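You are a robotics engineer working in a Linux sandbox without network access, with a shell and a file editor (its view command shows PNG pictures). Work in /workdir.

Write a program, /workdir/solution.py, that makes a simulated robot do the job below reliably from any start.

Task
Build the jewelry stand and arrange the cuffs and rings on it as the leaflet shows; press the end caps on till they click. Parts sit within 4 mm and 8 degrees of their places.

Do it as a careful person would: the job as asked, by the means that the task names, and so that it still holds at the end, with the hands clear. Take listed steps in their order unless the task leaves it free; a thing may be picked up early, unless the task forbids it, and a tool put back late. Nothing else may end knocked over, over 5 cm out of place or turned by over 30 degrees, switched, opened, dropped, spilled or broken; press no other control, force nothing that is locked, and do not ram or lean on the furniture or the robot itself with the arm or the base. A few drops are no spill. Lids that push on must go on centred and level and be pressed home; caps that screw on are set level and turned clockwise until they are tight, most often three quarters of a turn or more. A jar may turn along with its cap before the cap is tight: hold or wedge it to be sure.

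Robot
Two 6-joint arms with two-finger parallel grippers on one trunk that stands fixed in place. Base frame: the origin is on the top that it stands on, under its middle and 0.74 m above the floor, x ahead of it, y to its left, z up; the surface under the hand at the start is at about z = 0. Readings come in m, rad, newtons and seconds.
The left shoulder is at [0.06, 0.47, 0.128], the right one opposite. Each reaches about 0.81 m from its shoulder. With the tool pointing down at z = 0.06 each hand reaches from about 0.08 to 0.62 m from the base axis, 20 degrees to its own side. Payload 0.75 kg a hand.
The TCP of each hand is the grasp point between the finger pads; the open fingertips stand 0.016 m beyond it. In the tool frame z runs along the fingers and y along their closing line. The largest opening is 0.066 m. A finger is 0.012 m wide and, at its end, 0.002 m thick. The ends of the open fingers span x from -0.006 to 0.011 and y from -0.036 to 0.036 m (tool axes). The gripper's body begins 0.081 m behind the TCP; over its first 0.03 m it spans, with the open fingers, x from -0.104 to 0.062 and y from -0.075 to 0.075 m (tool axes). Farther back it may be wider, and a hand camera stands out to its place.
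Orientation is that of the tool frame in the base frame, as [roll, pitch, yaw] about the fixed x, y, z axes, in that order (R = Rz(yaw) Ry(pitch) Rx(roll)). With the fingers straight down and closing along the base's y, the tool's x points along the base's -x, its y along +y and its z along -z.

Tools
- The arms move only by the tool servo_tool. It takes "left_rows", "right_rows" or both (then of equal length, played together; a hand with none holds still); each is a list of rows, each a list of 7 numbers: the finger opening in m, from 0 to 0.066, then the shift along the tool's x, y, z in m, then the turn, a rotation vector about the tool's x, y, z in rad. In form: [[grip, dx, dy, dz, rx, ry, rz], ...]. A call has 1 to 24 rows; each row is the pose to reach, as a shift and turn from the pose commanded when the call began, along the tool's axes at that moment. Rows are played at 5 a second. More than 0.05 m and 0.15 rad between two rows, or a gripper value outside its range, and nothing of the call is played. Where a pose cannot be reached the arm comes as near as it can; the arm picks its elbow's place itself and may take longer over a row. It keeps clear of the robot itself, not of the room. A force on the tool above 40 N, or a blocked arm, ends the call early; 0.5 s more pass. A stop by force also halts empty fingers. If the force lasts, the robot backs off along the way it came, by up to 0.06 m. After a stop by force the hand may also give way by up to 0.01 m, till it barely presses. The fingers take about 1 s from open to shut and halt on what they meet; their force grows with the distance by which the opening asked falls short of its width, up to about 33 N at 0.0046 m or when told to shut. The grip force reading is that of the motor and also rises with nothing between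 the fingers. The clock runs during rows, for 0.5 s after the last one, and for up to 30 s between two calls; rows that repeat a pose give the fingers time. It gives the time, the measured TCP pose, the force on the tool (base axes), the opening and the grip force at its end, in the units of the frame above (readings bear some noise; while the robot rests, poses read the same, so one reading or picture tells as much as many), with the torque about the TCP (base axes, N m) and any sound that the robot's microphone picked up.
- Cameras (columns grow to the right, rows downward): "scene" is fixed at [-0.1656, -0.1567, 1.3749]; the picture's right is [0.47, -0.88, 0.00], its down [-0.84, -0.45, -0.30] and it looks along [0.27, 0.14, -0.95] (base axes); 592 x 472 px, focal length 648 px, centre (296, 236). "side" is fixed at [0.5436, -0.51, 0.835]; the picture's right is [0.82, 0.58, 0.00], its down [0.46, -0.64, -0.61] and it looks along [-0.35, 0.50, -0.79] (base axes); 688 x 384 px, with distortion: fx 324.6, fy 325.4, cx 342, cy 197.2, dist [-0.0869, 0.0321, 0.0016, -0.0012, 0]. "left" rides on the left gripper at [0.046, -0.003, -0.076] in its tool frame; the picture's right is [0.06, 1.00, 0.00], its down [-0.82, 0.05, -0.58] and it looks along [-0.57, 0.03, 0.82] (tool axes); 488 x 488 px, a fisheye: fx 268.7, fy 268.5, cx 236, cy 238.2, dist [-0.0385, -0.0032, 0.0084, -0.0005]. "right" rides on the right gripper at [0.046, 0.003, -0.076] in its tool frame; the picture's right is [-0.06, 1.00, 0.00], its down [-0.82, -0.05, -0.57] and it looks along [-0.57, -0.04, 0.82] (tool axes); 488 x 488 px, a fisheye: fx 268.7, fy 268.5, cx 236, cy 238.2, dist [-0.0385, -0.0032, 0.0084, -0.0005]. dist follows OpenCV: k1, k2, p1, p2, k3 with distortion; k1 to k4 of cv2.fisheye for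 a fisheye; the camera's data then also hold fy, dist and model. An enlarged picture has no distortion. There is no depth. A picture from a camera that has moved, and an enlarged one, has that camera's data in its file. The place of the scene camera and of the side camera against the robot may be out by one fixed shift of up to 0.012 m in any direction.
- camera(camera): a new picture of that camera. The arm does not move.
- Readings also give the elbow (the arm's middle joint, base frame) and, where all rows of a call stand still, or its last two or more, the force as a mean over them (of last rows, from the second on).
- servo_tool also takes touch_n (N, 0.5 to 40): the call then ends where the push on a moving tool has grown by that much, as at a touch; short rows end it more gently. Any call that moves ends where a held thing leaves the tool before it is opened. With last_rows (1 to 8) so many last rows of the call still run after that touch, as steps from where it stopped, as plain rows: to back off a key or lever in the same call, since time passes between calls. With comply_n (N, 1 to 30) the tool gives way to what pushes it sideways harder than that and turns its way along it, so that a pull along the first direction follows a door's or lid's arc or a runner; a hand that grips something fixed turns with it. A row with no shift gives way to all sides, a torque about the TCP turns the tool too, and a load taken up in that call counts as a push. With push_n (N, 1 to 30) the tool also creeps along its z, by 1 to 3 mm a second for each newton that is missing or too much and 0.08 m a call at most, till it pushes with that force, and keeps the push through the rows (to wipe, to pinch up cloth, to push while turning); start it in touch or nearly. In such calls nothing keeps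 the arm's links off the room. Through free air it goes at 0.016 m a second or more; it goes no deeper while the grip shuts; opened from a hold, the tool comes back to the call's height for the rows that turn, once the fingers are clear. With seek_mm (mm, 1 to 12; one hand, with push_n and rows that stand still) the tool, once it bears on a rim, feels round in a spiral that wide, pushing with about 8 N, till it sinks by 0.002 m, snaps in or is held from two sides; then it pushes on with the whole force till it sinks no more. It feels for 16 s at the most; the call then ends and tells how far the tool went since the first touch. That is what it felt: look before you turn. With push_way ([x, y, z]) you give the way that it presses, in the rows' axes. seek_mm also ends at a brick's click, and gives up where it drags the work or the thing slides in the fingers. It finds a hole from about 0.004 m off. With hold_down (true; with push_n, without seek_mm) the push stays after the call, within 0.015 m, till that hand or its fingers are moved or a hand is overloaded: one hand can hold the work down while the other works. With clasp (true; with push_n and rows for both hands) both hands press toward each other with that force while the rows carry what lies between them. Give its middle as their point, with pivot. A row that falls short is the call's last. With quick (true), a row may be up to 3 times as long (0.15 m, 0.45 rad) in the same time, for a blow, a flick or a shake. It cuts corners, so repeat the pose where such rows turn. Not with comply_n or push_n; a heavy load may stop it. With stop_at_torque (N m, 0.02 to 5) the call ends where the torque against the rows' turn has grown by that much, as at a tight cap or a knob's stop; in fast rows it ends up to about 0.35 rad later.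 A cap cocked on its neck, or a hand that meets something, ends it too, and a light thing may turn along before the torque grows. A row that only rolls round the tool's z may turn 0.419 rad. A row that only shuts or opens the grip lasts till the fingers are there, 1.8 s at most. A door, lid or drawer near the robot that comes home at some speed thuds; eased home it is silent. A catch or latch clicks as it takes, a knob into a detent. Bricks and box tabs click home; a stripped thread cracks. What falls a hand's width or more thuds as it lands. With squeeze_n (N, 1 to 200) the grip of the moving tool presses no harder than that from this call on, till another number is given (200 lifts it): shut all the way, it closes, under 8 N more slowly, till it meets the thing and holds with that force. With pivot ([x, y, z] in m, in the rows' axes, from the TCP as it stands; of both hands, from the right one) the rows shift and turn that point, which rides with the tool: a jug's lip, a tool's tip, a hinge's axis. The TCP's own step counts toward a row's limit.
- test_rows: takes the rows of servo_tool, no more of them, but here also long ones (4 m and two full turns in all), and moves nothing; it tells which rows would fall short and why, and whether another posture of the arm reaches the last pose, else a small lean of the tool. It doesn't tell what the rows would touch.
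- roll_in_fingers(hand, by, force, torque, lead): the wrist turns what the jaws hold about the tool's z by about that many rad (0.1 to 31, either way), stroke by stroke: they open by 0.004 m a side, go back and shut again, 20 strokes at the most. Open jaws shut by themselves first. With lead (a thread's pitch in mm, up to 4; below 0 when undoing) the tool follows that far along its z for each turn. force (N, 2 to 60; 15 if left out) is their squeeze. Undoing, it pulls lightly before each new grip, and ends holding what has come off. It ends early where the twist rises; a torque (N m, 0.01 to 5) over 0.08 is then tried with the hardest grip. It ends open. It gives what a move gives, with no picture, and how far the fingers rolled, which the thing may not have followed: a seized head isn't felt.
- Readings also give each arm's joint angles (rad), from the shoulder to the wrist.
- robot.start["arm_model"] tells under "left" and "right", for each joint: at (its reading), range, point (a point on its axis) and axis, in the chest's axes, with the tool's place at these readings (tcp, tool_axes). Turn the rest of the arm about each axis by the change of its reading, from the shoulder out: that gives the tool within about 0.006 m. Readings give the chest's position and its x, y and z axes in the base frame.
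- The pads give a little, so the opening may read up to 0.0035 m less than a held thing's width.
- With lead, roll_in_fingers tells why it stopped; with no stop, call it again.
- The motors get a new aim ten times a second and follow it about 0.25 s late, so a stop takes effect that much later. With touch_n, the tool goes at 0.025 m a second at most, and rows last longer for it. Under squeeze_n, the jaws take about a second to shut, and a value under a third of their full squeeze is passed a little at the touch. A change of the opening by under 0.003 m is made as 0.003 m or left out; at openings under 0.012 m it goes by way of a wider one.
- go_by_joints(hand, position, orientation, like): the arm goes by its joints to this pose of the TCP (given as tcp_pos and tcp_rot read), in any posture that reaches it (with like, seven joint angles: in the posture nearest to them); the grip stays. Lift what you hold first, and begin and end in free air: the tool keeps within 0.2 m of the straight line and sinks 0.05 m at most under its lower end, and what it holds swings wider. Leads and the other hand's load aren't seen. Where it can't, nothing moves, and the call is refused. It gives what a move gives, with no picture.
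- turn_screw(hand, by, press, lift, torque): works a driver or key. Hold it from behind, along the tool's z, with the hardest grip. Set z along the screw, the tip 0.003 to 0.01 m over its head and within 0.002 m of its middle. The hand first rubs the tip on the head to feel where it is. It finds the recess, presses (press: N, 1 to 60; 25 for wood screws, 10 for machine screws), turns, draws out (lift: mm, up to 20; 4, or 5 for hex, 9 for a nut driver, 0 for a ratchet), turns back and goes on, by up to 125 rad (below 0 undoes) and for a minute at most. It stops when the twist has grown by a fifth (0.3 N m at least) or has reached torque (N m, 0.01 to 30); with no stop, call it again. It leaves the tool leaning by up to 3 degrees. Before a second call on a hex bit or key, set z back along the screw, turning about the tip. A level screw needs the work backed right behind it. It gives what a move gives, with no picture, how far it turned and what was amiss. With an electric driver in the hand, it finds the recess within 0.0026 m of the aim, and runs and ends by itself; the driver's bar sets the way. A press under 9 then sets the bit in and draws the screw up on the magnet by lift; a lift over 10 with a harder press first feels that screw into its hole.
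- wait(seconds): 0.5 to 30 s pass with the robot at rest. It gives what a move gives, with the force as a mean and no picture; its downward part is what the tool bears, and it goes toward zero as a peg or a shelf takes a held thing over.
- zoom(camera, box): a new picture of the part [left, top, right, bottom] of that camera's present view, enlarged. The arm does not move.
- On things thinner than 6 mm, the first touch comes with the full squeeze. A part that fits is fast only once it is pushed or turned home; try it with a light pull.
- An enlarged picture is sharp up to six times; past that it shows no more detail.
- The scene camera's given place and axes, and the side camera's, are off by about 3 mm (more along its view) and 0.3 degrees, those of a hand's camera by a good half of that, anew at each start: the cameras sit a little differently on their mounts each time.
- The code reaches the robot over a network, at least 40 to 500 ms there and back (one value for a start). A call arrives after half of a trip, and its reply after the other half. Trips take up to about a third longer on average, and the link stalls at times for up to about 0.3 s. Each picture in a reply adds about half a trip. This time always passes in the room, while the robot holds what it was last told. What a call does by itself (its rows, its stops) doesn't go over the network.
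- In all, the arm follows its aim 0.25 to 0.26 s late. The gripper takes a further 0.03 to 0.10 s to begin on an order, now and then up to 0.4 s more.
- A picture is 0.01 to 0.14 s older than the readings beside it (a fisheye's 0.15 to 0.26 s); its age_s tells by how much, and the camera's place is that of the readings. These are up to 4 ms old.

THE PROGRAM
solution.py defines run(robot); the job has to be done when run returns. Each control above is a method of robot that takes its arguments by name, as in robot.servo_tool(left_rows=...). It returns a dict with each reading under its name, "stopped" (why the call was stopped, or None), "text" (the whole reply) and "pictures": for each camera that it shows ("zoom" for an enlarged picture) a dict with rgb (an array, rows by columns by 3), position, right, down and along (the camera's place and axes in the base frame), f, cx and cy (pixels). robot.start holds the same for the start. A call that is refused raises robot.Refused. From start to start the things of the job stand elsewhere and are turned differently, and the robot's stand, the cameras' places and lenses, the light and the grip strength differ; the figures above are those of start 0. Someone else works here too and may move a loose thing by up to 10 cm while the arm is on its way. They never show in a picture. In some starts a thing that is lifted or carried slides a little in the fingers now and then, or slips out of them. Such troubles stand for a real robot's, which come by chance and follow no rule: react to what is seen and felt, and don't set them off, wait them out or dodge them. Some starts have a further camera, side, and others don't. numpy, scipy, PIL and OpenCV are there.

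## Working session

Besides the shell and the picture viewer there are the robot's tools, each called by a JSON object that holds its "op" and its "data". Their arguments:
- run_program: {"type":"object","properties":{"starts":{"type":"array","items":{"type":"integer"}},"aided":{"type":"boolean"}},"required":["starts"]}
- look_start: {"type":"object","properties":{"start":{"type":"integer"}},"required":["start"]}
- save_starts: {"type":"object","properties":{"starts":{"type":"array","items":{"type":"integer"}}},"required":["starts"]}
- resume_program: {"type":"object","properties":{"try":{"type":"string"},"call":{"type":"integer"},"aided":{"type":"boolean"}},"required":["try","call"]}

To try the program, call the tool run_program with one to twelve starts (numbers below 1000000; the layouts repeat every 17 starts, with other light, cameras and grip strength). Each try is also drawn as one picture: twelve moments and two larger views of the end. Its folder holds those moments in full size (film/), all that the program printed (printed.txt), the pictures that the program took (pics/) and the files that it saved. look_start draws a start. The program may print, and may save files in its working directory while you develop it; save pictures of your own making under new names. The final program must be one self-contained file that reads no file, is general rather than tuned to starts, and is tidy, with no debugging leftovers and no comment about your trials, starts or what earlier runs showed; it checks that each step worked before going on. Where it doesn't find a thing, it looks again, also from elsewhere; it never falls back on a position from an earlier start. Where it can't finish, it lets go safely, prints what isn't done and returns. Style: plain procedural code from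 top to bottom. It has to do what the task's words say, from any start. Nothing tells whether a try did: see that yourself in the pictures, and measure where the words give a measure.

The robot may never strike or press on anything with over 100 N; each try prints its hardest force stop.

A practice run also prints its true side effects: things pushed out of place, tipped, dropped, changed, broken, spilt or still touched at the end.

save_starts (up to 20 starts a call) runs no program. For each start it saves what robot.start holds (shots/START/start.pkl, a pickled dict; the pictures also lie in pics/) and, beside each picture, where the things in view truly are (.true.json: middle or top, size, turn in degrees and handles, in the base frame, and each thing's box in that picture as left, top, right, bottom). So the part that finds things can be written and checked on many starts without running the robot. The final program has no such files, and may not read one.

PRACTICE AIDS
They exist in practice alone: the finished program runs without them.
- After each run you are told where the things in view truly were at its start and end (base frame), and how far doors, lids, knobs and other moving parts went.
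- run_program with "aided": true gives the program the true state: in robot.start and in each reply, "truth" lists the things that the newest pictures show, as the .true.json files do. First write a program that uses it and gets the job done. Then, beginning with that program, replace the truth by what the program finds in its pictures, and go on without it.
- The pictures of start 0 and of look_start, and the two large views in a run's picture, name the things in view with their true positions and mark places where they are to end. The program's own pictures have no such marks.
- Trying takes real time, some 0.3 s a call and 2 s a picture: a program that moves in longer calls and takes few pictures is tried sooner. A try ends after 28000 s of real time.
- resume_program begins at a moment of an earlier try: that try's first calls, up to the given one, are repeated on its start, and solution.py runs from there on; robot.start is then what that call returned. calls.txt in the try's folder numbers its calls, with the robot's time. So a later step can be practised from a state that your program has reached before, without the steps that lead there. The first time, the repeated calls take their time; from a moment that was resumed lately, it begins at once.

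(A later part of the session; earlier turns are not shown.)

View /workdir/runs/039_start2043/film.png

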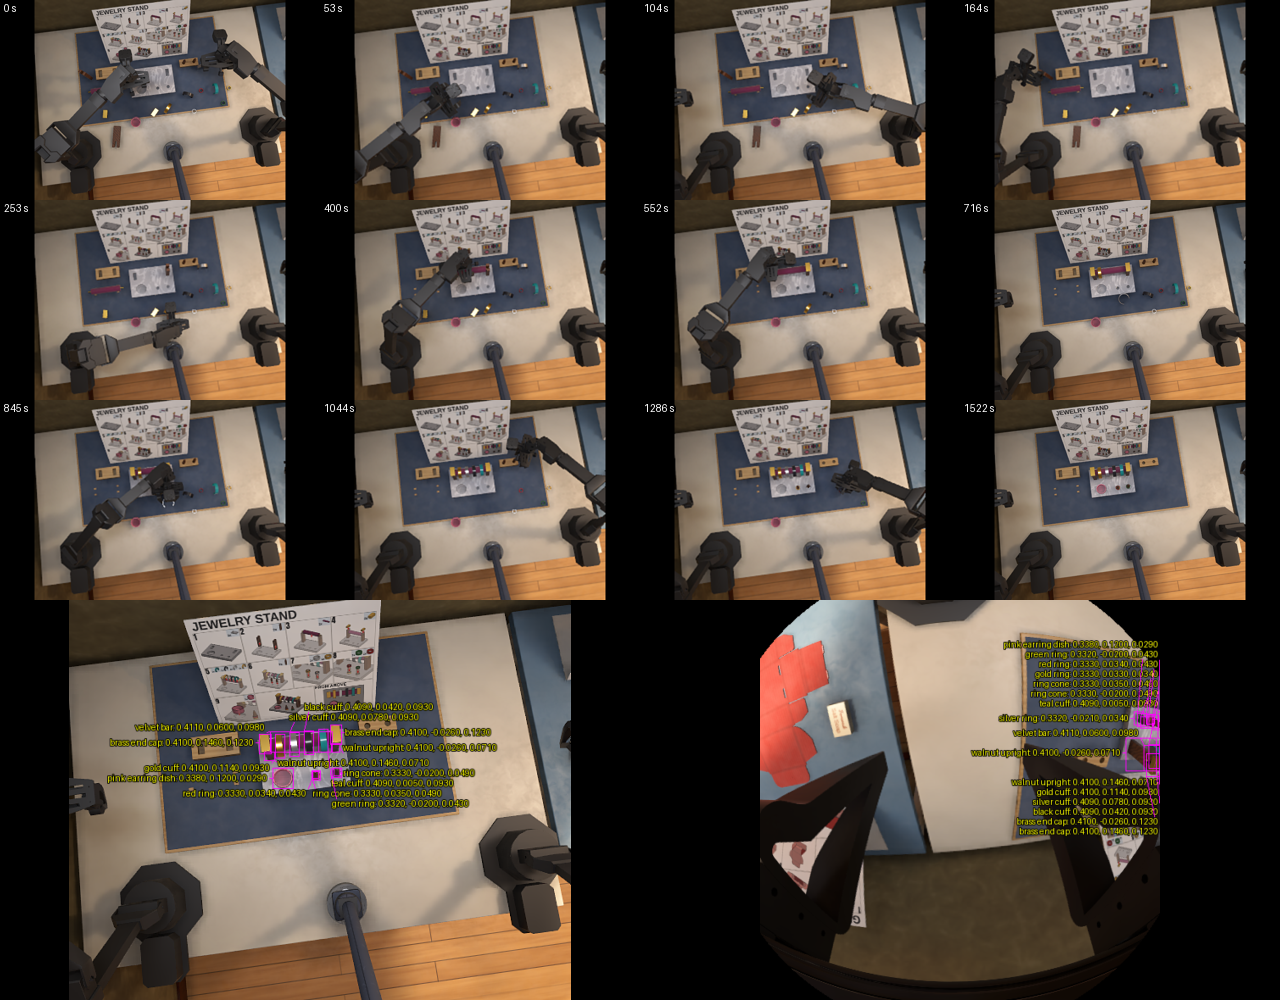

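{"op": "run_program", "data": {"starts": [2052,2053,2054,2055,2056,2057,2058,2059,2060,2061,2062,2063]}}

```text
start 2052: the program ran to its end; ended at 1762 s after 1120 calls; force stops 0; side effects: none; picture: runs/040_start2052/film.png
truly, at the start (base frame, m): walnut upright middle [0.374, 0.235, 0.03], turned 179.0 degrees; walnut upright middle [0.261, 0.33, 0.017], turned 0.0 degrees; velvet bar middle [0.317, 0.369, 0.025], turned -2.0 degrees; gold cuff middle [0.306, -0.288, 0.033], turned -148.0 degrees; silver cuff middle [0.392, -0.273, 0.033], turned 168.0 degrees; black cuff middle [0.147, -0.208, 0.024], turned 150.0 degrees; teal cuff middle [0.286, -0.379, 0.028], turned 45.0 degrees; ring cone middle [0.45, -0.17, 0.047], turned -90.0 degrees; ring cone middle [0.45, -0.225, 0.047], turned -90.0 degrees; gold ring middle [0.236, -0.245, 0.014], turned 41.0 degrees; red ring middle [0.193, -0.16, 0.014], turned -109.0 degrees; silver ring middle [0.468, -0.342, 0.014], turned -92.0 degrees; green ring middle [0.146, -0.118, 0.005], turned 76.0 degrees; pink earring dish middle [0.241, -0.049, 0.022], turned -26.0 degrees; brass end cap middle [0.235, 0.193, 0.016], turned -16.0 degrees; brass end cap middle [0.201, 0.289, 0.016], turned -131.0 degrees
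truly, at the end (base frame, m): walnut upright middle [0.411, -0.076, 0.071], turned -90.0 degrees; walnut upright middle [0.41, 0.096, 0.071], turned 90.0 degrees; velvet bar middle [0.411, 0.01, 0.098], turned 90.0 degrees; gold cuff middle [0.412, 0.064, 0.093], turned -90.0 degrees; silver cuff middle [0.412, 0.029, 0.093], turned -90.0 degrees; black cuff middle [0.411, -0.01, 0.093], turned -90.0 degrees; teal cuff middle [0.412, -0.043, 0.093], turned -90.0 degrees; ring cone middle [0.333, -0.07, 0.049], turned -109.0 degrees; ring cone middle [0.333, -0.015, 0.049], turned -138.0 degrees; gold ring middle [0.334, -0.015, 0.034], turned 1.0 degrees; red ring middle [0.332, -0.016, 0.043], turned 160.0 degrees; silver ring middle [0.332, -0.071, 0.034], turned 42.0 degrees; green ring middle [0.332, -0.07, 0.043], turned -126.0 degrees; pink earring dish middle [0.339, 0.069, 0.029], turned 10.0 degrees; brass end cap middle [0.41, 0.096, 0.123], turned -90.0 degrees; brass end cap middle [0.411, -0.076, 0.123], turned 90.0 degrees
Setback: the silver ring isn't where it was
Setback: the silver ring isn't where it was
Done: both caps clicked, and all parts are in their places.

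start 2053: the program ran to its end; ended at 1545 s after 855 calls; force stops 0; side effects: none; picture: runs/040_start2053/film.png
truly, at the start (base frame, m): walnut upright middle [0.204, 0.262, 0.064], turned -75.0 degrees; walnut upright middle [0.284, 0.398, 0.064], turned 87.0 degrees; velvet bar middle [0.36, 0.305, 0.025], turned -90.0 degrees; gold cuff middle [0.385, -0.151, 0.033], turned -73.0 degrees; silver cuff middle [0.235, 0.187, 0.033], turned 36.0 degrees; black cuff middle [0.273, -0.083, 0.033], turned -179.0 degrees; teal cuff middle [0.192, -0.152, 0.028], turned -94.0 degrees; ring cone middle [0.45, -0.12, 0.047], turned -90.0 degrees; ring cone middle [0.45, -0.175, 0.047], turned -90.0 degrees; gold ring middle [0.187, -0.28, 0.014], turned 42.0 degrees; red ring middle [0.301, -0.32, 0.014], turned -32.0 degrees; silver ring middle [0.434, -0.316, 0.014], turned 121.0 degrees; green ring middle [0.474, -0.211, 0.014], turned -97.0 degrees; pink earring dish middle [0.174, 0.057, 0.019], turned -152.0 degrees; brass end cap middle [0.163, 0.189, 0.012], turned -81.0 degrees; brass end cap middle [0.228, 0.404, 0.016], turned -54.0 degrees
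truly, at the end (base frame, m): walnut upright middle [0.41, 0.146, 0.071], turned -90.0 degrees; walnut upright middle [0.41, -0.026, 0.071], turned -90.0 degrees; velvet bar middle [0.409, 0.059, 0.098], turned -90.0 degrees; gold cuff middle [0.41, 0.113, 0.093], turned -90.0 degrees; silver cuff middle [0.411, 0.08, 0.093], turned 90.0 degrees; black cuff middle [0.41, 0.044, 0.093], turned -90.0 degrees; teal cuff middle [0.41, 0.007, 0.093], turned 90.0 degrees; ring cone middle [0.333, -0.02, 0.049], turned -108.0 degrees; ring cone middle [0.333, 0.035, 0.049], turned -119.0 degrees; gold ring middle [0.332, 0.034, 0.034], turned -164.0 degrees; red ring middle [0.333, 0.036, 0.043], turned 125.0 degrees; silver ring middle [0.333, -0.02, 0.034], turned -104.0 degrees; green ring middle [0.335, -0.02, 0.043], turned 98.0 degrees; pink earring dish middle [0.34, 0.119, 0.029], turned 159.0 degrees; brass end cap middle [0.41, 0.146, 0.123], turned -90.0 degrees; brass end cap middle [0.41, -0.026, 0.123], turned 89.0 degrees
Setback: the pink dish isn't where it was
Done: both caps clicked, and all parts are in their places.

start 2054: the program ran to its end; ended at 1512 s after 958 calls; force stops 0; side effects: none; picture: runs/040_start2054/film.png
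truly, at the start (base frame, m): walnut upright middle [0.188, 0.187, 0.064], turned 0.0 degrees; walnut upright middle [0.232, 0.361, 0.064], turned -106.0 degrees; velvet bar middle [0.36, 0.255, 0.025], turned -90.0 degrees; gold cuff middle [0.414, -0.371, 0.028], turned -159.0 degrees; silver cuff middle [0.157, -0.206, 0.024], turned 95.0 degrees; black cuff middle [0.213, -0.357, 0.033], turned -71.0 degrees; teal cuff middle [0.278, -0.251, 0.033], turned 89.0 degrees; ring cone middle [0.45, -0.17, 0.047], turned -90.0 degrees; ring cone middle [0.45, -0.225, 0.047], turned -90.0 degrees; gold ring middle [0.221, 0.113, 0.014], turned 22.0 degrees; red ring middle [0.385, -0.237, 0.014], turned -177.0 degrees; silver ring middle [0.177, -0.115, 0.01], turned 72.0 degrees; green ring middle [0.292, -0.217, 0.014], turned -101.0 degrees; pink earring dish middle [0.196, -0.035, 0.022], turned 102.0 degrees; brass end cap middle [0.188, 0.288, 0.016], turned -67.0 degrees; brass end cap middle [0.404, 0.359, 0.016], turned -168.0 degrees
truly, at the end (base frame, m): walnut upright middle [0.41, -0.076, 0.071], turned -90.0 degrees; walnut upright middle [0.41, 0.095, 0.071], turned 90.0 degrees; velvet bar middle [0.41, 0.01, 0.098], turned -90.0 degrees; gold cuff middle [0.412, 0.064, 0.093], turned -90.0 degrees; silver cuff middle [0.41, 0.028, 0.093], turned -89.0 degrees; black cuff middle [0.411, -0.009, 0.093], turned 90.0 degrees; teal cuff middle [0.412, -0.044, 0.093], turned -90.0 degrees; ring cone middle [0.333, -0.07, 0.049], turned -107.0 degrees; ring cone middle [0.333, -0.015, 0.049], turned -138.0 degrees; gold ring middle [0.333, -0.015, 0.034], turned -104.0 degrees; red ring middle [0.332, -0.015, 0.043], turned 110.0 degrees; silver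 ring middle [0.333, -0.071, 0.034], turned -68.0 degrees; green ring middle [0.333, -0.071, 0.043], turned -71.0 degrees; pink earring dish middle [0.339, 0.069, 0.029], turned 147.0 degrees; brass end cap middle [0.41, -0.076, 0.123], turned 91.0 degrees; brass end cap middle [0.41, 0.095, 0.123], turned -90.0 degrees
Setback: the red ring isn't where it was
Done: both caps clicked, and all parts are in their places.

start 2055: the program ran to its end; ended at 1397 s after 911 calls; force stops 0; side effects: none; picture: runs/040_start2055/film.png
truly, at the start (base frame, m): walnut upright middle [0.398, 0.313, 0.064], turned 170.0 degrees; walnut upright middle [0.333, 0.3, 0.064], turned 166.0 degrees; velvet bar middle [0.059, 0.139, 0.016], turned 98.0 degrees; gold cuff middle [0.21, -0.256, 0.033], turned -120.0 degrees; silver cuff middle [0.268, -0.318, 0.028], turned 173.0 degrees; black cuff middle [0.159, -0.021, 0.024], turned 86.0 degrees; teal cuff middle [0.395, -0.341, 0.028], turned -40.0 degrees; ring cone middle [0.45, -0.12, 0.047], turned -90.0 degrees; ring cone middle [0.45, -0.175, 0.047], turned -90.0 degrees; gold ring middle [0.46, -0.26, 0.014], turned 7.0 degrees; red ring middle [0.331, -0.125, 0.014], turned -167.0 degrees; silver ring middle [0.24, -0.122, 0.014], turned -166.0 degrees; green ring middle [0.447, -0.21, 0.014], turned 16.0 degrees; pink earring dish middle [0.246, 0.013, 0.022], turned 93.0 degrees; brass end cap middle [0.243, -0.052, 0.016], turned -70.0 degrees; brass end cap middle [0.257, 0.38, 0.016], turned 168.0 degrees
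truly, at the end (base frame, m): walnut upright middle [0.41, -0.026, 0.071], turned 90.0 degrees; walnut upright middle [0.411, 0.146, 0.071], turned 90.0 degrees; velvet bar middle [0.41, 0.059, 0.098], turned -90.0 degrees; gold cuff middle [0.412, 0.114, 0.093], turned 90.0 degrees; silver cuff middle [0.412, 0.078, 0.093], turned 90.0 degrees; black cuff middle [0.411, 0.042, 0.093], turned 90.0 degrees; teal cuff middle [0.411, 0.007, 0.093], turned -90.0 degrees; ring cone middle [0.333, -0.02, 0.049], turned -107.0 degrees; ring cone middle [0.333, 0.035, 0.049], turned -150.0 degrees; gold ring middle [0.333, 0.035, 0.034], turned -113.0 degrees; red ring middle [0.332, 0.036, 0.043], turned 87.0 degrees; silver ring middle [0.332, -0.02, 0.034], turned -137.0 degrees; green ring middle [0.332, -0.021, 0.043], turned -118.0 degrees; pink earring dish middle [0.339, 0.119, 0.029], turned 78.0 degrees; brass end cap middle [0.41, -0.026, 0.123], turned -90.0 degrees; brass end cap middle [0.411, 0.146, 0.123], turned 90.0 degrees
Setback: the gold cap isn't where it was
Done: both caps clicked, and all parts are in their places.

start 2056: the program ran to its end; ended at 2017 s after 1240 calls; force stops 0; side effects: none; picture: runs/040_start2056/film.png
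truly, at the start (base frame, m): walnut upright middle [0.289, 0.284, 0.064], turned 162.0 degrees; walnut upright middle [0.439, 0.141, 0.035], turned -168.0 degrees; velvet bar middle [0.363, 0.318, 0.025], turned -93.0 degrees; gold cuff middle [0.181, -0.166, 0.028], turned 120.0 degrees; silver cuff middle [0.427, -0.34, 0.033], turned 54.0 degrees; black cuff middle [0.22, -0.367, 0.033], turned -162.0 degrees; teal cuff middle [0.287, -0.308, 0.033], turned -2.0 degrees; ring cone middle [0.45, -0.22, 0.047], turned -90.0 degrees; ring cone middle [0.45, -0.275, 0.047], turned -90.0 degrees; gold ring middle [0.219, -0.304, 0.014], turned 162.0 degrees; red ring middle [0.412, -0.287, 0.014], turned 87.0 degrees; silver ring middle [0.349, -0.436, 0.01], turned 67.0 degrees; green ring middle [0.283, -0.207, 0.014], turned -73.0 degrees; pink earring dish middle [0.159, -0.285, 0.013], turned -81.0 degrees; brass end cap middle [0.148, 0.033, 0.007], turned 61.0 degrees; brass end cap middle [0.176, 0.175, 0.013], turned 48.0 degrees
truly, at the end (base frame, m): walnut upright middle [0.41, -0.126, 0.071], turned -90.0 degrees; walnut upright middle [0.409, 0.047, 0.071], turned 90.0 degrees; velvet bar middle [0.409, -0.04, 0.098], turned 90.0 degrees; gold cuff middle [0.407, 0.015, 0.087], turned -90.0 degrees; silver cuff middle [0.41, -0.022, 0.093], turned -90.0 degrees; black cuff middle [0.408, -0.058, 0.093], turned 90.0 degrees; teal cuff middle [0.408, -0.095, 0.093], turned -90.0 degrees; ring cone middle [0.332, -0.12, 0.049], turned -112.0 degrees; ring cone middle [0.333, -0.065, 0.049], turned -151.0 degrees; gold ring middle [0.333, -0.064, 0.034], turned 145.0 degrees; red ring middle [0.332, -0.066, 0.043], turned 86.0 degrees; silver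 ring middle [0.332, -0.12, 0.034], turned 163.0 degrees; green ring middle [0.331, -0.121, 0.043], turned -31.0 degrees; pink earring dish middle [0.34, 0.021, 0.029], turned 86.0 degrees; brass end cap middle [0.41, -0.126, 0.123], turned -90.0 degrees; brass end cap middle [0.409, 0.047, 0.123], turned 90.0 degrees
Setback: the right arm was stopped: stopped in row 7 (right hand): the held thing left the tool; the commanded pose is now the measured one
Setback: the silver ring lies otherwise than it seemed
Setback: the gold cuff isn't where it was
Setback: the gold cuff isn't where it was
Setback: the gold cuff isn't where it was
Not done: gold cuff

start 2057: the program ran to its end; ended at 1301 s after 839 calls; force stops 0; side effects: none; picture: runs/040_start2057/film.png
truly, at the start (base frame, m): walnut upright middle [0.299, 0.368, 0.064], turned 59.0 degrees; walnut upright middle [0.433, 0.373, 0.064], turned 38.0 degrees; velvet bar middle [0.36, 0.305, 0.025], turned -90.0 degrees; gold cuff middle [0.356, -0.174, 0.033], turned -170.0 degrees; silver cuff middle [0.269, 0.055, 0.033], turned -164.0 degrees; black cuff middle [0.315, -0.197, 0.033], turned 0.0 degrees; teal cuff middle [0.17, -0.197, 0.028], turned 108.0 degrees; ring cone middle [0.45, -0.12, 0.047], turned -90.0 degrees; ring cone middle [0.45, -0.175, 0.047], turned -90.0 degrees; gold ring middle [0.335, -0.289, 0.014], turned -168.0 degrees; red ring middle [0.446, -0.309, 0.014], turned -136.0 degrees; silver ring middle [0.152, 0.01, 0.005], turned 13.0 degrees; green ring middle [0.174, -0.25, 0.005], turned -41.0 degrees; pink earring dish middle [0.251, 0.257, 0.022], turned -106.0 degrees; brass end cap middle [0.163, 0.239, 0.012], turned 133.0 degrees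; brass end cap middle [0.216, 0.347, 0.016], turned 165.0 degrees
truly, at the end (base frame, m): walnut upright middle [0.41, 0.146, 0.071], turned 90.0 degrees; walnut upright middle [0.41, -0.026, 0.071], turned -90.0 degrees; velvet bar middle [0.41, 0.06, 0.098], turned 90.0 degrees; gold cuff middle [0.409, 0.115, 0.093], turned -90.0 degrees; silver cuff middle [0.409, 0.076, 0.093], turned 90.0 degrees; black cuff middle [0.408, 0.043, 0.093], turned 90.0 degrees; teal cuff middle [0.409, 0.006, 0.093], turned -90.0 degrees; ring cone middle [0.333, -0.02, 0.049], turned -106.0 degrees; ring cone middle [0.333, 0.035, 0.049], turned -149.0 degrees; gold ring middle [0.333, 0.035, 0.034], turned -31.0 degrees; red ring middle [0.333, 0.035, 0.043], turned 104.0 degrees; silver ring middle [0.332, -0.02, 0.034], turned 28.0 degrees; green ring middle [0.334, -0.02, 0.043], turned -83.0 degrees; pink earring dish middle [0.338, 0.12, 0.029], turned 0.0 degrees; brass end cap middle [0.41, 0.146, 0.123], turned -90.0 degrees; brass end cap middle [0.41, -0.026, 0.123], turned -90.0 degrees
Done: both caps clicked, and all parts are in their places.

start 2058: the program ran to its end; ended at 1287 s after 787 calls; force stops 0; side effects: none; picture: runs/040_start2058/film.png
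truly, at the start (base frame, m): walnut upright middle [0.349, 0.213, 0.064], turned -122.0 degrees; walnut upright middle [0.28, 0.272, 0.027], turned 10.0 degrees; velvet bar middle [0.346, 0.354, 0.025], turned 159.0 degrees; gold cuff middle [0.318, -0.344, 0.033], turned 30.0 degrees; silver cuff middle [0.177, -0.214, 0.033], turned 162.0 degrees; black cuff middle [0.135, -0.065, 0.028], turned -109.0 degrees; teal cuff middle [0.134, -0.003, 0.028], turned 106.0 degrees; ring cone middle [0.4, -0.17, 0.047], turned -90.0 degrees; ring cone middle [0.4, -0.225, 0.047], turned -90.0 degrees; gold ring middle [0.02, -0.205, 0.005], turned -98.0 degrees; red ring middle [0.248, -0.162, 0.014], turned 28.0 degrees; silver ring middle [0.082, 0.099, 0.005], turned 54.0 degrees; green ring middle [0.17, -0.368, 0.014], turned -62.0 degrees; pink earring dish middle [0.103, -0.154, 0.013], turned 128.0 degrees; brass end cap middle [0.146, 0.262, 0.016], turned 21.0 degrees; brass end cap middle [0.174, 0.333, 0.016], turned 68.0 degrees
truly, at the end (base frame, m): walnut upright middle [0.36, -0.076, 0.071], turned -90.0 degrees; walnut upright middle [0.361, 0.096, 0.071], turned -90.0 degrees; velvet bar middle [0.36, 0.011, 0.098], turned -90.0 degrees; gold cuff middle [0.359, 0.064, 0.093], turned -90.0 degrees; silver cuff middle [0.358, 0.028, 0.093], turned 90.0 degrees; black cuff middle [0.358, -0.008, 0.093], turned 90.0 degrees; teal cuff middle [0.359, -0.044, 0.093], turned 90.0 degrees; ring cone middle [0.283, -0.07, 0.049], turned -108.0 degrees; ring cone middle [0.284, -0.015, 0.049], turned -137.0 degrees; gold ring middle [0.283, -0.015, 0.034], turned 156.0 degrees; red ring middle [0.284, -0.015, 0.043], turned -93.0 degrees; silver ring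 middle [0.284, -0.069, 0.034], turned 9.0 degrees; green ring middle [0.282, -0.07, 0.043], turned 73.0 degrees; pink earring dish middle [0.289, 0.071, 0.029], turned -63.0 degrees; brass end cap middle [0.36, -0.076, 0.123], turned -90.0 degrees; brass end cap middle [0.361, 0.096, 0.123], turned 89.0 degrees
Setback: the gold cap isn't where it was
Done: both caps clicked, and all parts are in their places.

start 2059: the program ran to its end; ended at 1669 s after 1041 calls; force stops 0; side effects: none; picture: runs/040_start2059/film.png
truly, at the start (base frame, m): walnut upright middle [0.275, 0.137, 0.064], turned -175.0 degrees; walnut upright middle [0.13, 0.296, 0.018], turned 81.0 degrees; velvet bar middle [0.385, 0.366, 0.025], turned 155.0 degrees; gold cuff middle [0.309, -0.203, 0.033], turned -24.0 degrees; silver cuff middle [0.156, 0.04, 0.024], turned -154.0 degrees; black cuff middle [0.461, -0.285, 0.033], turned -171.0 degrees; teal cuff middle [0.204, -0.237, 0.033], turned -178.0 degrees; ring cone middle [0.45, -0.17, 0.047], turned -90.0 degrees; ring cone middle [0.45, -0.225, 0.047], turned -90.0 degrees; gold ring middle [0.175, -0.395, 0.005], turned 69.0 degrees; red ring middle [0.098, -0.194, 0.005], turned -3.0 degrees; silver ring middle [0.172, -0.072, 0.005], turned 14.0 degrees; green ring middle [0.417, -0.222, 0.014], turned -85.0 degrees; pink earring dish middle [0.254, -0.081, 0.022], turned 86.0 degrees; brass end cap middle [0.375, 0.16, 0.016], turned 3.0 degrees; brass end cap middle [0.254, 0.335, 0.016], turned -17.0 degrees
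truly, at the end (base frame, m): walnut upright middle [0.411, -0.076, 0.071], turned 90.0 degrees; walnut upright middle [0.41, 0.095, 0.071], turned -90.0 degrees; velvet bar middle [0.41, 0.01, 0.098], turned -90.0 degrees; gold cuff middle [0.411, 0.065, 0.093], turned 90.0 degrees; silver cuff middle [0.412, 0.027, 0.093], turned -90.0 degrees; black cuff middle [0.412, -0.011, 0.093], turned -90.0 degrees; teal cuff middle [0.412, -0.045, 0.093], turned 90.0 degrees; ring cone middle [0.333, -0.07, 0.049], turned -106.0 degrees; ring cone middle [0.333, -0.015, 0.049], turned -133.0 degrees; gold ring middle [0.333, -0.017, 0.034], turned -154.0 degrees; red ring middle [0.332, -0.016, 0.043], turned -65.0 degrees; silver ring middle [0.333, -0.07, 0.034], turned -33.0 degrees; green ring middle [0.334, -0.071, 0.043], turned -128.0 degrees; pink earring dish middle [0.338, 0.069, 0.029], turned 116.0 degrees; brass end cap middle [0.41, 0.095, 0.123], turned 90.0 degrees; brass end cap middle [0.411, -0.076, 0.123], turned 90.0 degrees
Setback: the gold cap has slid too far in the fingers
Done: both caps clicked, and all parts are in their places.

start 2060: the program ran to its end; ended at 1600 s after 911 calls; force stops 0; side effects: none; picture: runs/040_start2060/film.png
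truly, at the start (base frame, m): walnut upright middle [0.442, 0.389, 0.064], turned -38.0 degrees; walnut upright middle [0.112, 0.279, 0.008], turned 19.0 degrees; velvet bar middle [0.36, 0.305, 0.025], turned -90.0 degrees; gold cuff middle [0.221, -0.003, 0.033], turned -130.0 degrees; silver cuff middle [0.415, -0.216, 0.033], turned -2.0 degrees; black cuff middle [0.277, -0.117, 0.033], turned -26.0 degrees; teal cuff middle [0.29, -0.263, 0.033], turned -90.0 degrees; ring cone middle [0.45, -0.12, 0.047], turned -90.0 degrees; ring cone middle [0.45, -0.175, 0.047], turned -90.0 degrees; gold ring middle [0.287, -0.344, 0.005], turned 177.0 degrees; red ring middle [0.292, -0.191, 0.014], turned 134.0 degrees; silver ring middle [0.188, -0.138, 0.014], turned 138.0 degrees; green ring middle [0.211, -0.296, 0.014], turned -177.0 degrees; pink earring dish middle [0.174, 0.17, 0.019], turned 153.0 degrees; brass end cap middle [0.209, 0.067, 0.016], turned 47.0 degrees; brass end cap middle [0.235, 0.323, 0.016], turned 81.0 degrees
truly, at the end (base frame, m): walnut upright middle [0.41, -0.026, 0.071], turned -90.0 degrees; walnut upright middle [0.41, 0.146, 0.071], turned -90.0 degrees; velvet bar middle [0.41, 0.059, 0.098], turned -90.0 degrees; gold cuff middle [0.409, 0.114, 0.093], turned -90.0 degrees; silver cuff middle [0.408, 0.078, 0.093], turned -90.0 degrees; black cuff middle [0.41, 0.043, 0.093], turned 90.0 degrees; teal cuff middle [0.408, 0.005, 0.093], turned 90.0 degrees; ring cone middle [0.333, -0.019, 0.049], turned -106.0 degrees; ring cone middle [0.333, 0.035, 0.049], turned -60.0 degrees; gold ring middle [0.332, 0.035, 0.034], turned -88.0 degrees; red ring middle [0.332, 0.034, 0.043], turned -48.0 degrees; silver ring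 middle [0.332, -0.02, 0.034], turned -174.0 degrees; green ring middle [0.333, -0.019, 0.043], turned -117.0 degrees; pink earring dish middle [0.338, 0.12, 0.029], turned -55.0 degrees; brass end cap middle [0.41, -0.026, 0.123], turned -90.0 degrees; brass end cap middle [0.41, 0.146, 0.123], turned 90.0 degrees
Setback: the left arm was stopped: stopped in row 9 (left hand): the held thing left the tool; the commanded pose is now the measured one
Setback: the right arm was stopped: stopped in row 8 (right hand): the held thing left the tool; the commanded pose is now the measured one
Done: both caps clicked, and all parts are in their places.

start 2061: the program ran to its end; ended at 1438 s after 902 calls; force stops 0; side effects: none; picture: runs/040_start2061/film.png
truly, at the start (base frame, m): walnut upright middle [0.352, 0.314, 0.064], turned 180.0 degrees; walnut upright middle [0.139, 0.313, 0.064], turned 119.0 degrees; velvet bar middle [0.233, 0.357, 0.025], turned 97.0 degrees; gold cuff middle [0.159, -0.194, 0.033], turned 13.0 degrees; silver cuff middle [0.163, -0.091, 0.033], turned -54.0 degrees; black cuff middle [0.383, -0.373, 0.033], turned 117.0 degrees; teal cuff middle [0.11, 0.024, 0.024], turned -22.0 degrees; ring cone middle [0.4, -0.17, 0.047], turned -90.0 degrees; ring cone middle [0.4, -0.225, 0.047], turned -90.0 degrees; gold ring middle [0.35, -0.165, 0.014], turned -117.0 degrees; red ring middle [0.121, -0.278, 0.005], turned 72.0 degrees; silver ring middle [0.2, -0.375, 0.014], turned 150.0 degrees; green ring middle [0.399, -0.278, 0.014], turned 88.0 degrees; pink earring dish middle [0.173, 0.112, 0.022], turned 119.0 degrees; brass end cap middle [0.095, -0.049, 0.007], turned 58.0 degrees; brass end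 cap middle [0.162, 0.229, 0.016], turned 143.0 degrees
truly, at the end (base frame, m): walnut upright middle [0.36, 0.096, 0.071], turned 90.0 degrees; walnut upright middle [0.36, -0.076, 0.071], turned -90.0 degrees; velvet bar middle [0.36, 0.01, 0.098], turned -90.0 degrees; gold cuff middle [0.362, 0.064, 0.093], turned -90.0 degrees; silver cuff middle [0.362, 0.026, 0.093], turned -90.0 degrees; black cuff middle [0.361, -0.009, 0.093], turned 90.0 degrees; teal cuff middle [0.361, -0.045, 0.093], turned -90.0 degrees; ring cone middle [0.283, -0.07, 0.049], turned -106.0 degrees; ring cone middle [0.283, -0.015, 0.049], turned -136.0 degrees; gold ring middle [0.283, -0.016, 0.034], turned -72.0 degrees; red ring middle [0.283, -0.015, 0.043], turned 71.0 degrees; silver ring middle [0.283, -0.071, 0.034], turned -43.0 degrees; green ring middle [0.282, -0.07, 0.043], turned 134.0 degrees; pink earring dish middle [0.29, 0.069, 0.029], turned -2.0 degrees; brass end cap middle [0.36, -0.076, 0.123], turned 89.0 degrees; brass end cap middle [0.36, 0.096, 0.123], turned 90.0 degrees
Setback: the silver ring isn't where it was
Setback: no way to take the silver ring
Setback: the silver ring isn't where it was
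Setback: the silver ring isn't where it was
Done: both caps clicked, and all parts are in their places.

start 2062: the program ran to its end; ended at 1473 s after 821 calls; force stops 0; side effects: none; picture: runs/040_start2062/film.png
truly, at the start (base frame, m): walnut upright middle [0.122, 0.046, 0.008], turned -13.0 degrees; walnut upright middle [0.293, 0.215, 0.064], turned -56.0 degrees; velvet bar middle [0.252, 0.278, 0.025], turned -7.0 degrees; gold cuff middle [0.227, 0.037, 0.033], turned -9.0 degrees; silver cuff middle [0.222, -0.339, 0.028], turned -131.0 degrees; black cuff middle [0.459, -0.228, 0.033], turned 118.0 degrees; teal cuff middle [0.338, -0.309, 0.033], turned -66.0 degrees; ring cone middle [0.45, -0.12, 0.047], turned -90.0 degrees; ring cone middle [0.45, -0.175, 0.047], turned -90.0 degrees; gold ring middle [0.189, -0.259, 0.014], turned 12.0 degrees; red ring middle [0.3, -0.192, 0.014], turned 62.0 degrees; silver ring middle [0.134, 0.005, 0.005], turned -175.0 degrees; green ring middle [0.395, -0.158, 0.014], turned 162.0 degrees; pink earring dish middle [0.201, -0.182, 0.022], turned 24.0 degrees; brass end cap middle [0.214, -0.041, 0.016], turned -69.0 degrees; brass end cap middle [0.199, 0.367, 0.016], turned 51.0 degrees
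truly, at the end (base frame, m): walnut upright middle [0.409, 0.147, 0.071], turned -90.0 degrees; walnut upright middle [0.41, -0.026, 0.071], turned -90.0 degrees; velvet bar middle [0.41, 0.061, 0.098], turned 90.0 degrees; gold cuff middle [0.408, 0.115, 0.093], turned -90.0 degrees; silver cuff middle [0.409, 0.078, 0.093], turned 91.0 degrees; black cuff middle [0.409, 0.043, 0.093], turned 90.0 degrees; teal cuff middle [0.409, 0.007, 0.093], turned 90.0 degrees; ring cone middle [0.333, -0.02, 0.049], turned -108.0 degrees; ring cone middle [0.333, 0.035, 0.049], turned -149.0 degrees; gold ring middle [0.333, 0.035, 0.034], turned 149.0 degrees; red ring middle [0.332, 0.034, 0.043], turned 154.0 degrees; silver ring middle [0.332, -0.021, 0.034], turned 155.0 degrees; green ring middle [0.333, -0.022, 0.043], turned 177.0 degrees; pink earring dish middle [0.338, 0.119, 0.029], turned 113.0 degrees; brass end cap middle [0.41, -0.026, 0.123], turned 90.0 degrees; brass end cap middle [0.409, 0.147, 0.123], turned -89.0 degrees
Done: both caps clicked, and all parts are in their places.

start 2063: the program ran to its end; ended at 1276 s after 836 calls; force stops 0; side effects: none; picture: runs/040_start2063/film.png
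truly, at the start (base frame, m): walnut upright middle [0.427, 0.283, 0.064], turned -153.0 degrees; walnut upright middle [0.327, 0.177, 0.064], turned -33.0 degrees; velvet bar middle [0.249, 0.298, 0.025], turned -175.0 degrees; gold cuff middle [0.149, -0.094, 0.024], turned -1.0 degrees; silver cuff middle [0.235, -0.365, 0.033], turned -17.0 degrees; black cuff middle [0.166, -0.328, 0.024], turned -174.0 degrees; teal cuff middle [0.165, -0.197, 0.024], turned -176.0 degrees; ring cone middle [0.45, -0.22, 0.047], turned -90.0 degrees; ring cone middle [0.45, -0.275, 0.047], turned -90.0 degrees; gold ring middle [0.213, 0.033, 0.014], turned 100.0 degrees; red ring middle [0.365, -0.304, 0.014], turned 108.0 degrees; silver ring middle [0.33, -0.405, 0.014], turned -25.0 degrees; green ring middle [0.347, -0.212, 0.014], turned -59.0 degrees; pink earring dish middle [0.191, 0.126, 0.022], turned 96.0 degrees; brass end cap middle [0.27, 0.122, 0.016], turned 104.0 degrees; brass end cap middle [0.195, 0.19, 0.016], turned 116.0 degrees
truly, at the end (base frame, m): walnut upright middle [0.411, 0.045, 0.071], turned 90.0 degrees; walnut upright middle [0.41, -0.126, 0.071], turned -90.0 degrees; velvet bar middle [0.411, -0.041, 0.098], turned -90.0 degrees; gold cuff middle [0.409, 0.014, 0.093], turned -90.0 degrees; silver cuff middle [0.41, -0.023, 0.093], turned -90.0 degrees; black cuff middle [0.409, -0.059, 0.093], turned 90.0 degrees; teal cuff middle [0.409, -0.096, 0.093], turned -90.0 degrees; ring cone middle [0.333, -0.12, 0.049], turned -106.0 degrees; ring cone middle [0.333, -0.065, 0.049], turned -29.0 degrees; gold ring middle [0.333, -0.065, 0.034], turned -68.0 degrees; red ring middle [0.332, -0.067, 0.043], turned 151.0 degrees; silver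 ring middle [0.332, -0.12, 0.034], turned 155.0 degrees; green ring middle [0.333, -0.118, 0.043], turned 151.0 degrees; pink earring dish middle [0.338, 0.02, 0.029], turned -131.0 degrees; brass end cap middle [0.41, -0.126, 0.123], turned 90.0 degrees; brass end cap middle [0.411, 0.045, 0.123], turned -90.0 degrees
Done: both caps clicked, and all parts are in their places.
```

```bash
cd /workdir; cat runs/040_start2056/printed.txt; ls runs/040_start2056 runs/040_start2056/film; ls runs/040_start2056/pics | wc -l; tail -60 runs/040_start2056/calls.txt | cut -c1-200
```

```text
Setback: the right arm was stopped: stopped in row 7 (right hand): the held thing left the tool; the commanded pose is now the measured one
Setback: the silver ring lies otherwise than it seemed
Setback: the gold cuff isn't where it was
Setback: the gold cuff isn't where it was
Setback: the gold cuff isn't where it was
Not done: gold cuff
runs/040_start2056:
calls.txt
film
film.png
pics
printed.txt
solution.py

runs/040_start2056/film:
00_0s.png
01_71s.png
02_124s.png
03_226s.png
04_347s.png
05_531s.png
06_800s.png
07_988s.png
08_1228s.png
09_1523s.png
10_1771s.png
11_2017s.png
498
1181 1898.1 s wait
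1182 1899.1 s servo_tool
1183 1901.4 s servo_tool
1184 1903.5 s wait
1185 1904.5 s servo_tool
1186 1908.2 s servo_tool
1187 1911.5 s servo_tool
1188 1911.6 s camera
1189 1911.7 s zoom
1190 1911.7 s zoom
1191 1911.8 s zoom
1192 1911.9 s zoom
1193 1912.0 s zoom
1194 1912.1 s zoom
1195 1912.1 s zoom
1196 1912.2 s zoom
1197 1912.3 s zoom
1198 1926.3 s servo_tool
1199 1927.4 s wait
1200 1927.5 s camera
1201 1938.9 s servo_tool
1202 1940.0 s wait
1203 1940.0 s camera
1204 1954.5 s servo_tool
1205 1958.0 s servo_tool
1206 1961.9 s servo_tool
1207 1965.2 s servo_tool
1208 1966.3 s wait
1209 1966.3 s camera
1210 1966.5 s zoom
1211 1970.8 s servo_tool
1212 1971.8 s wait
1213 1971.9 s camera
1214 1972.0 s zoom
1215 1975.8 s servo_tool
1216 1976.8 s wait
1217 1976.9 s camera
1218 1977.0 s zoom
1219 1980.5 s servo_tool
1220 1981.5 s wait
1221 1981.6 s camera
1222 1985.1 s servo_tool
1223 1988.5 s servo_tool
1224 1991.9 s servo_tool
1225 1995.1 s servo_tool
1226 1996.2 s wait
1227 1996.2 s camera
1228 1996.4 s zoom
1229 1999.7 s servo_tool
1230 2000.7 s wait
1231 2000.8 s camera
1232 2000.9 s zoom
1233 2005.2 s servo_tool
1234 2006.3 s wait
1235 2006.3 s camera
1236 2006.5 s zoom
1237 2010.0 s servo_tool
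1238 2011.0 s wait
1239 2011.1 s camera
1240 2016.7 s servo_tool
```

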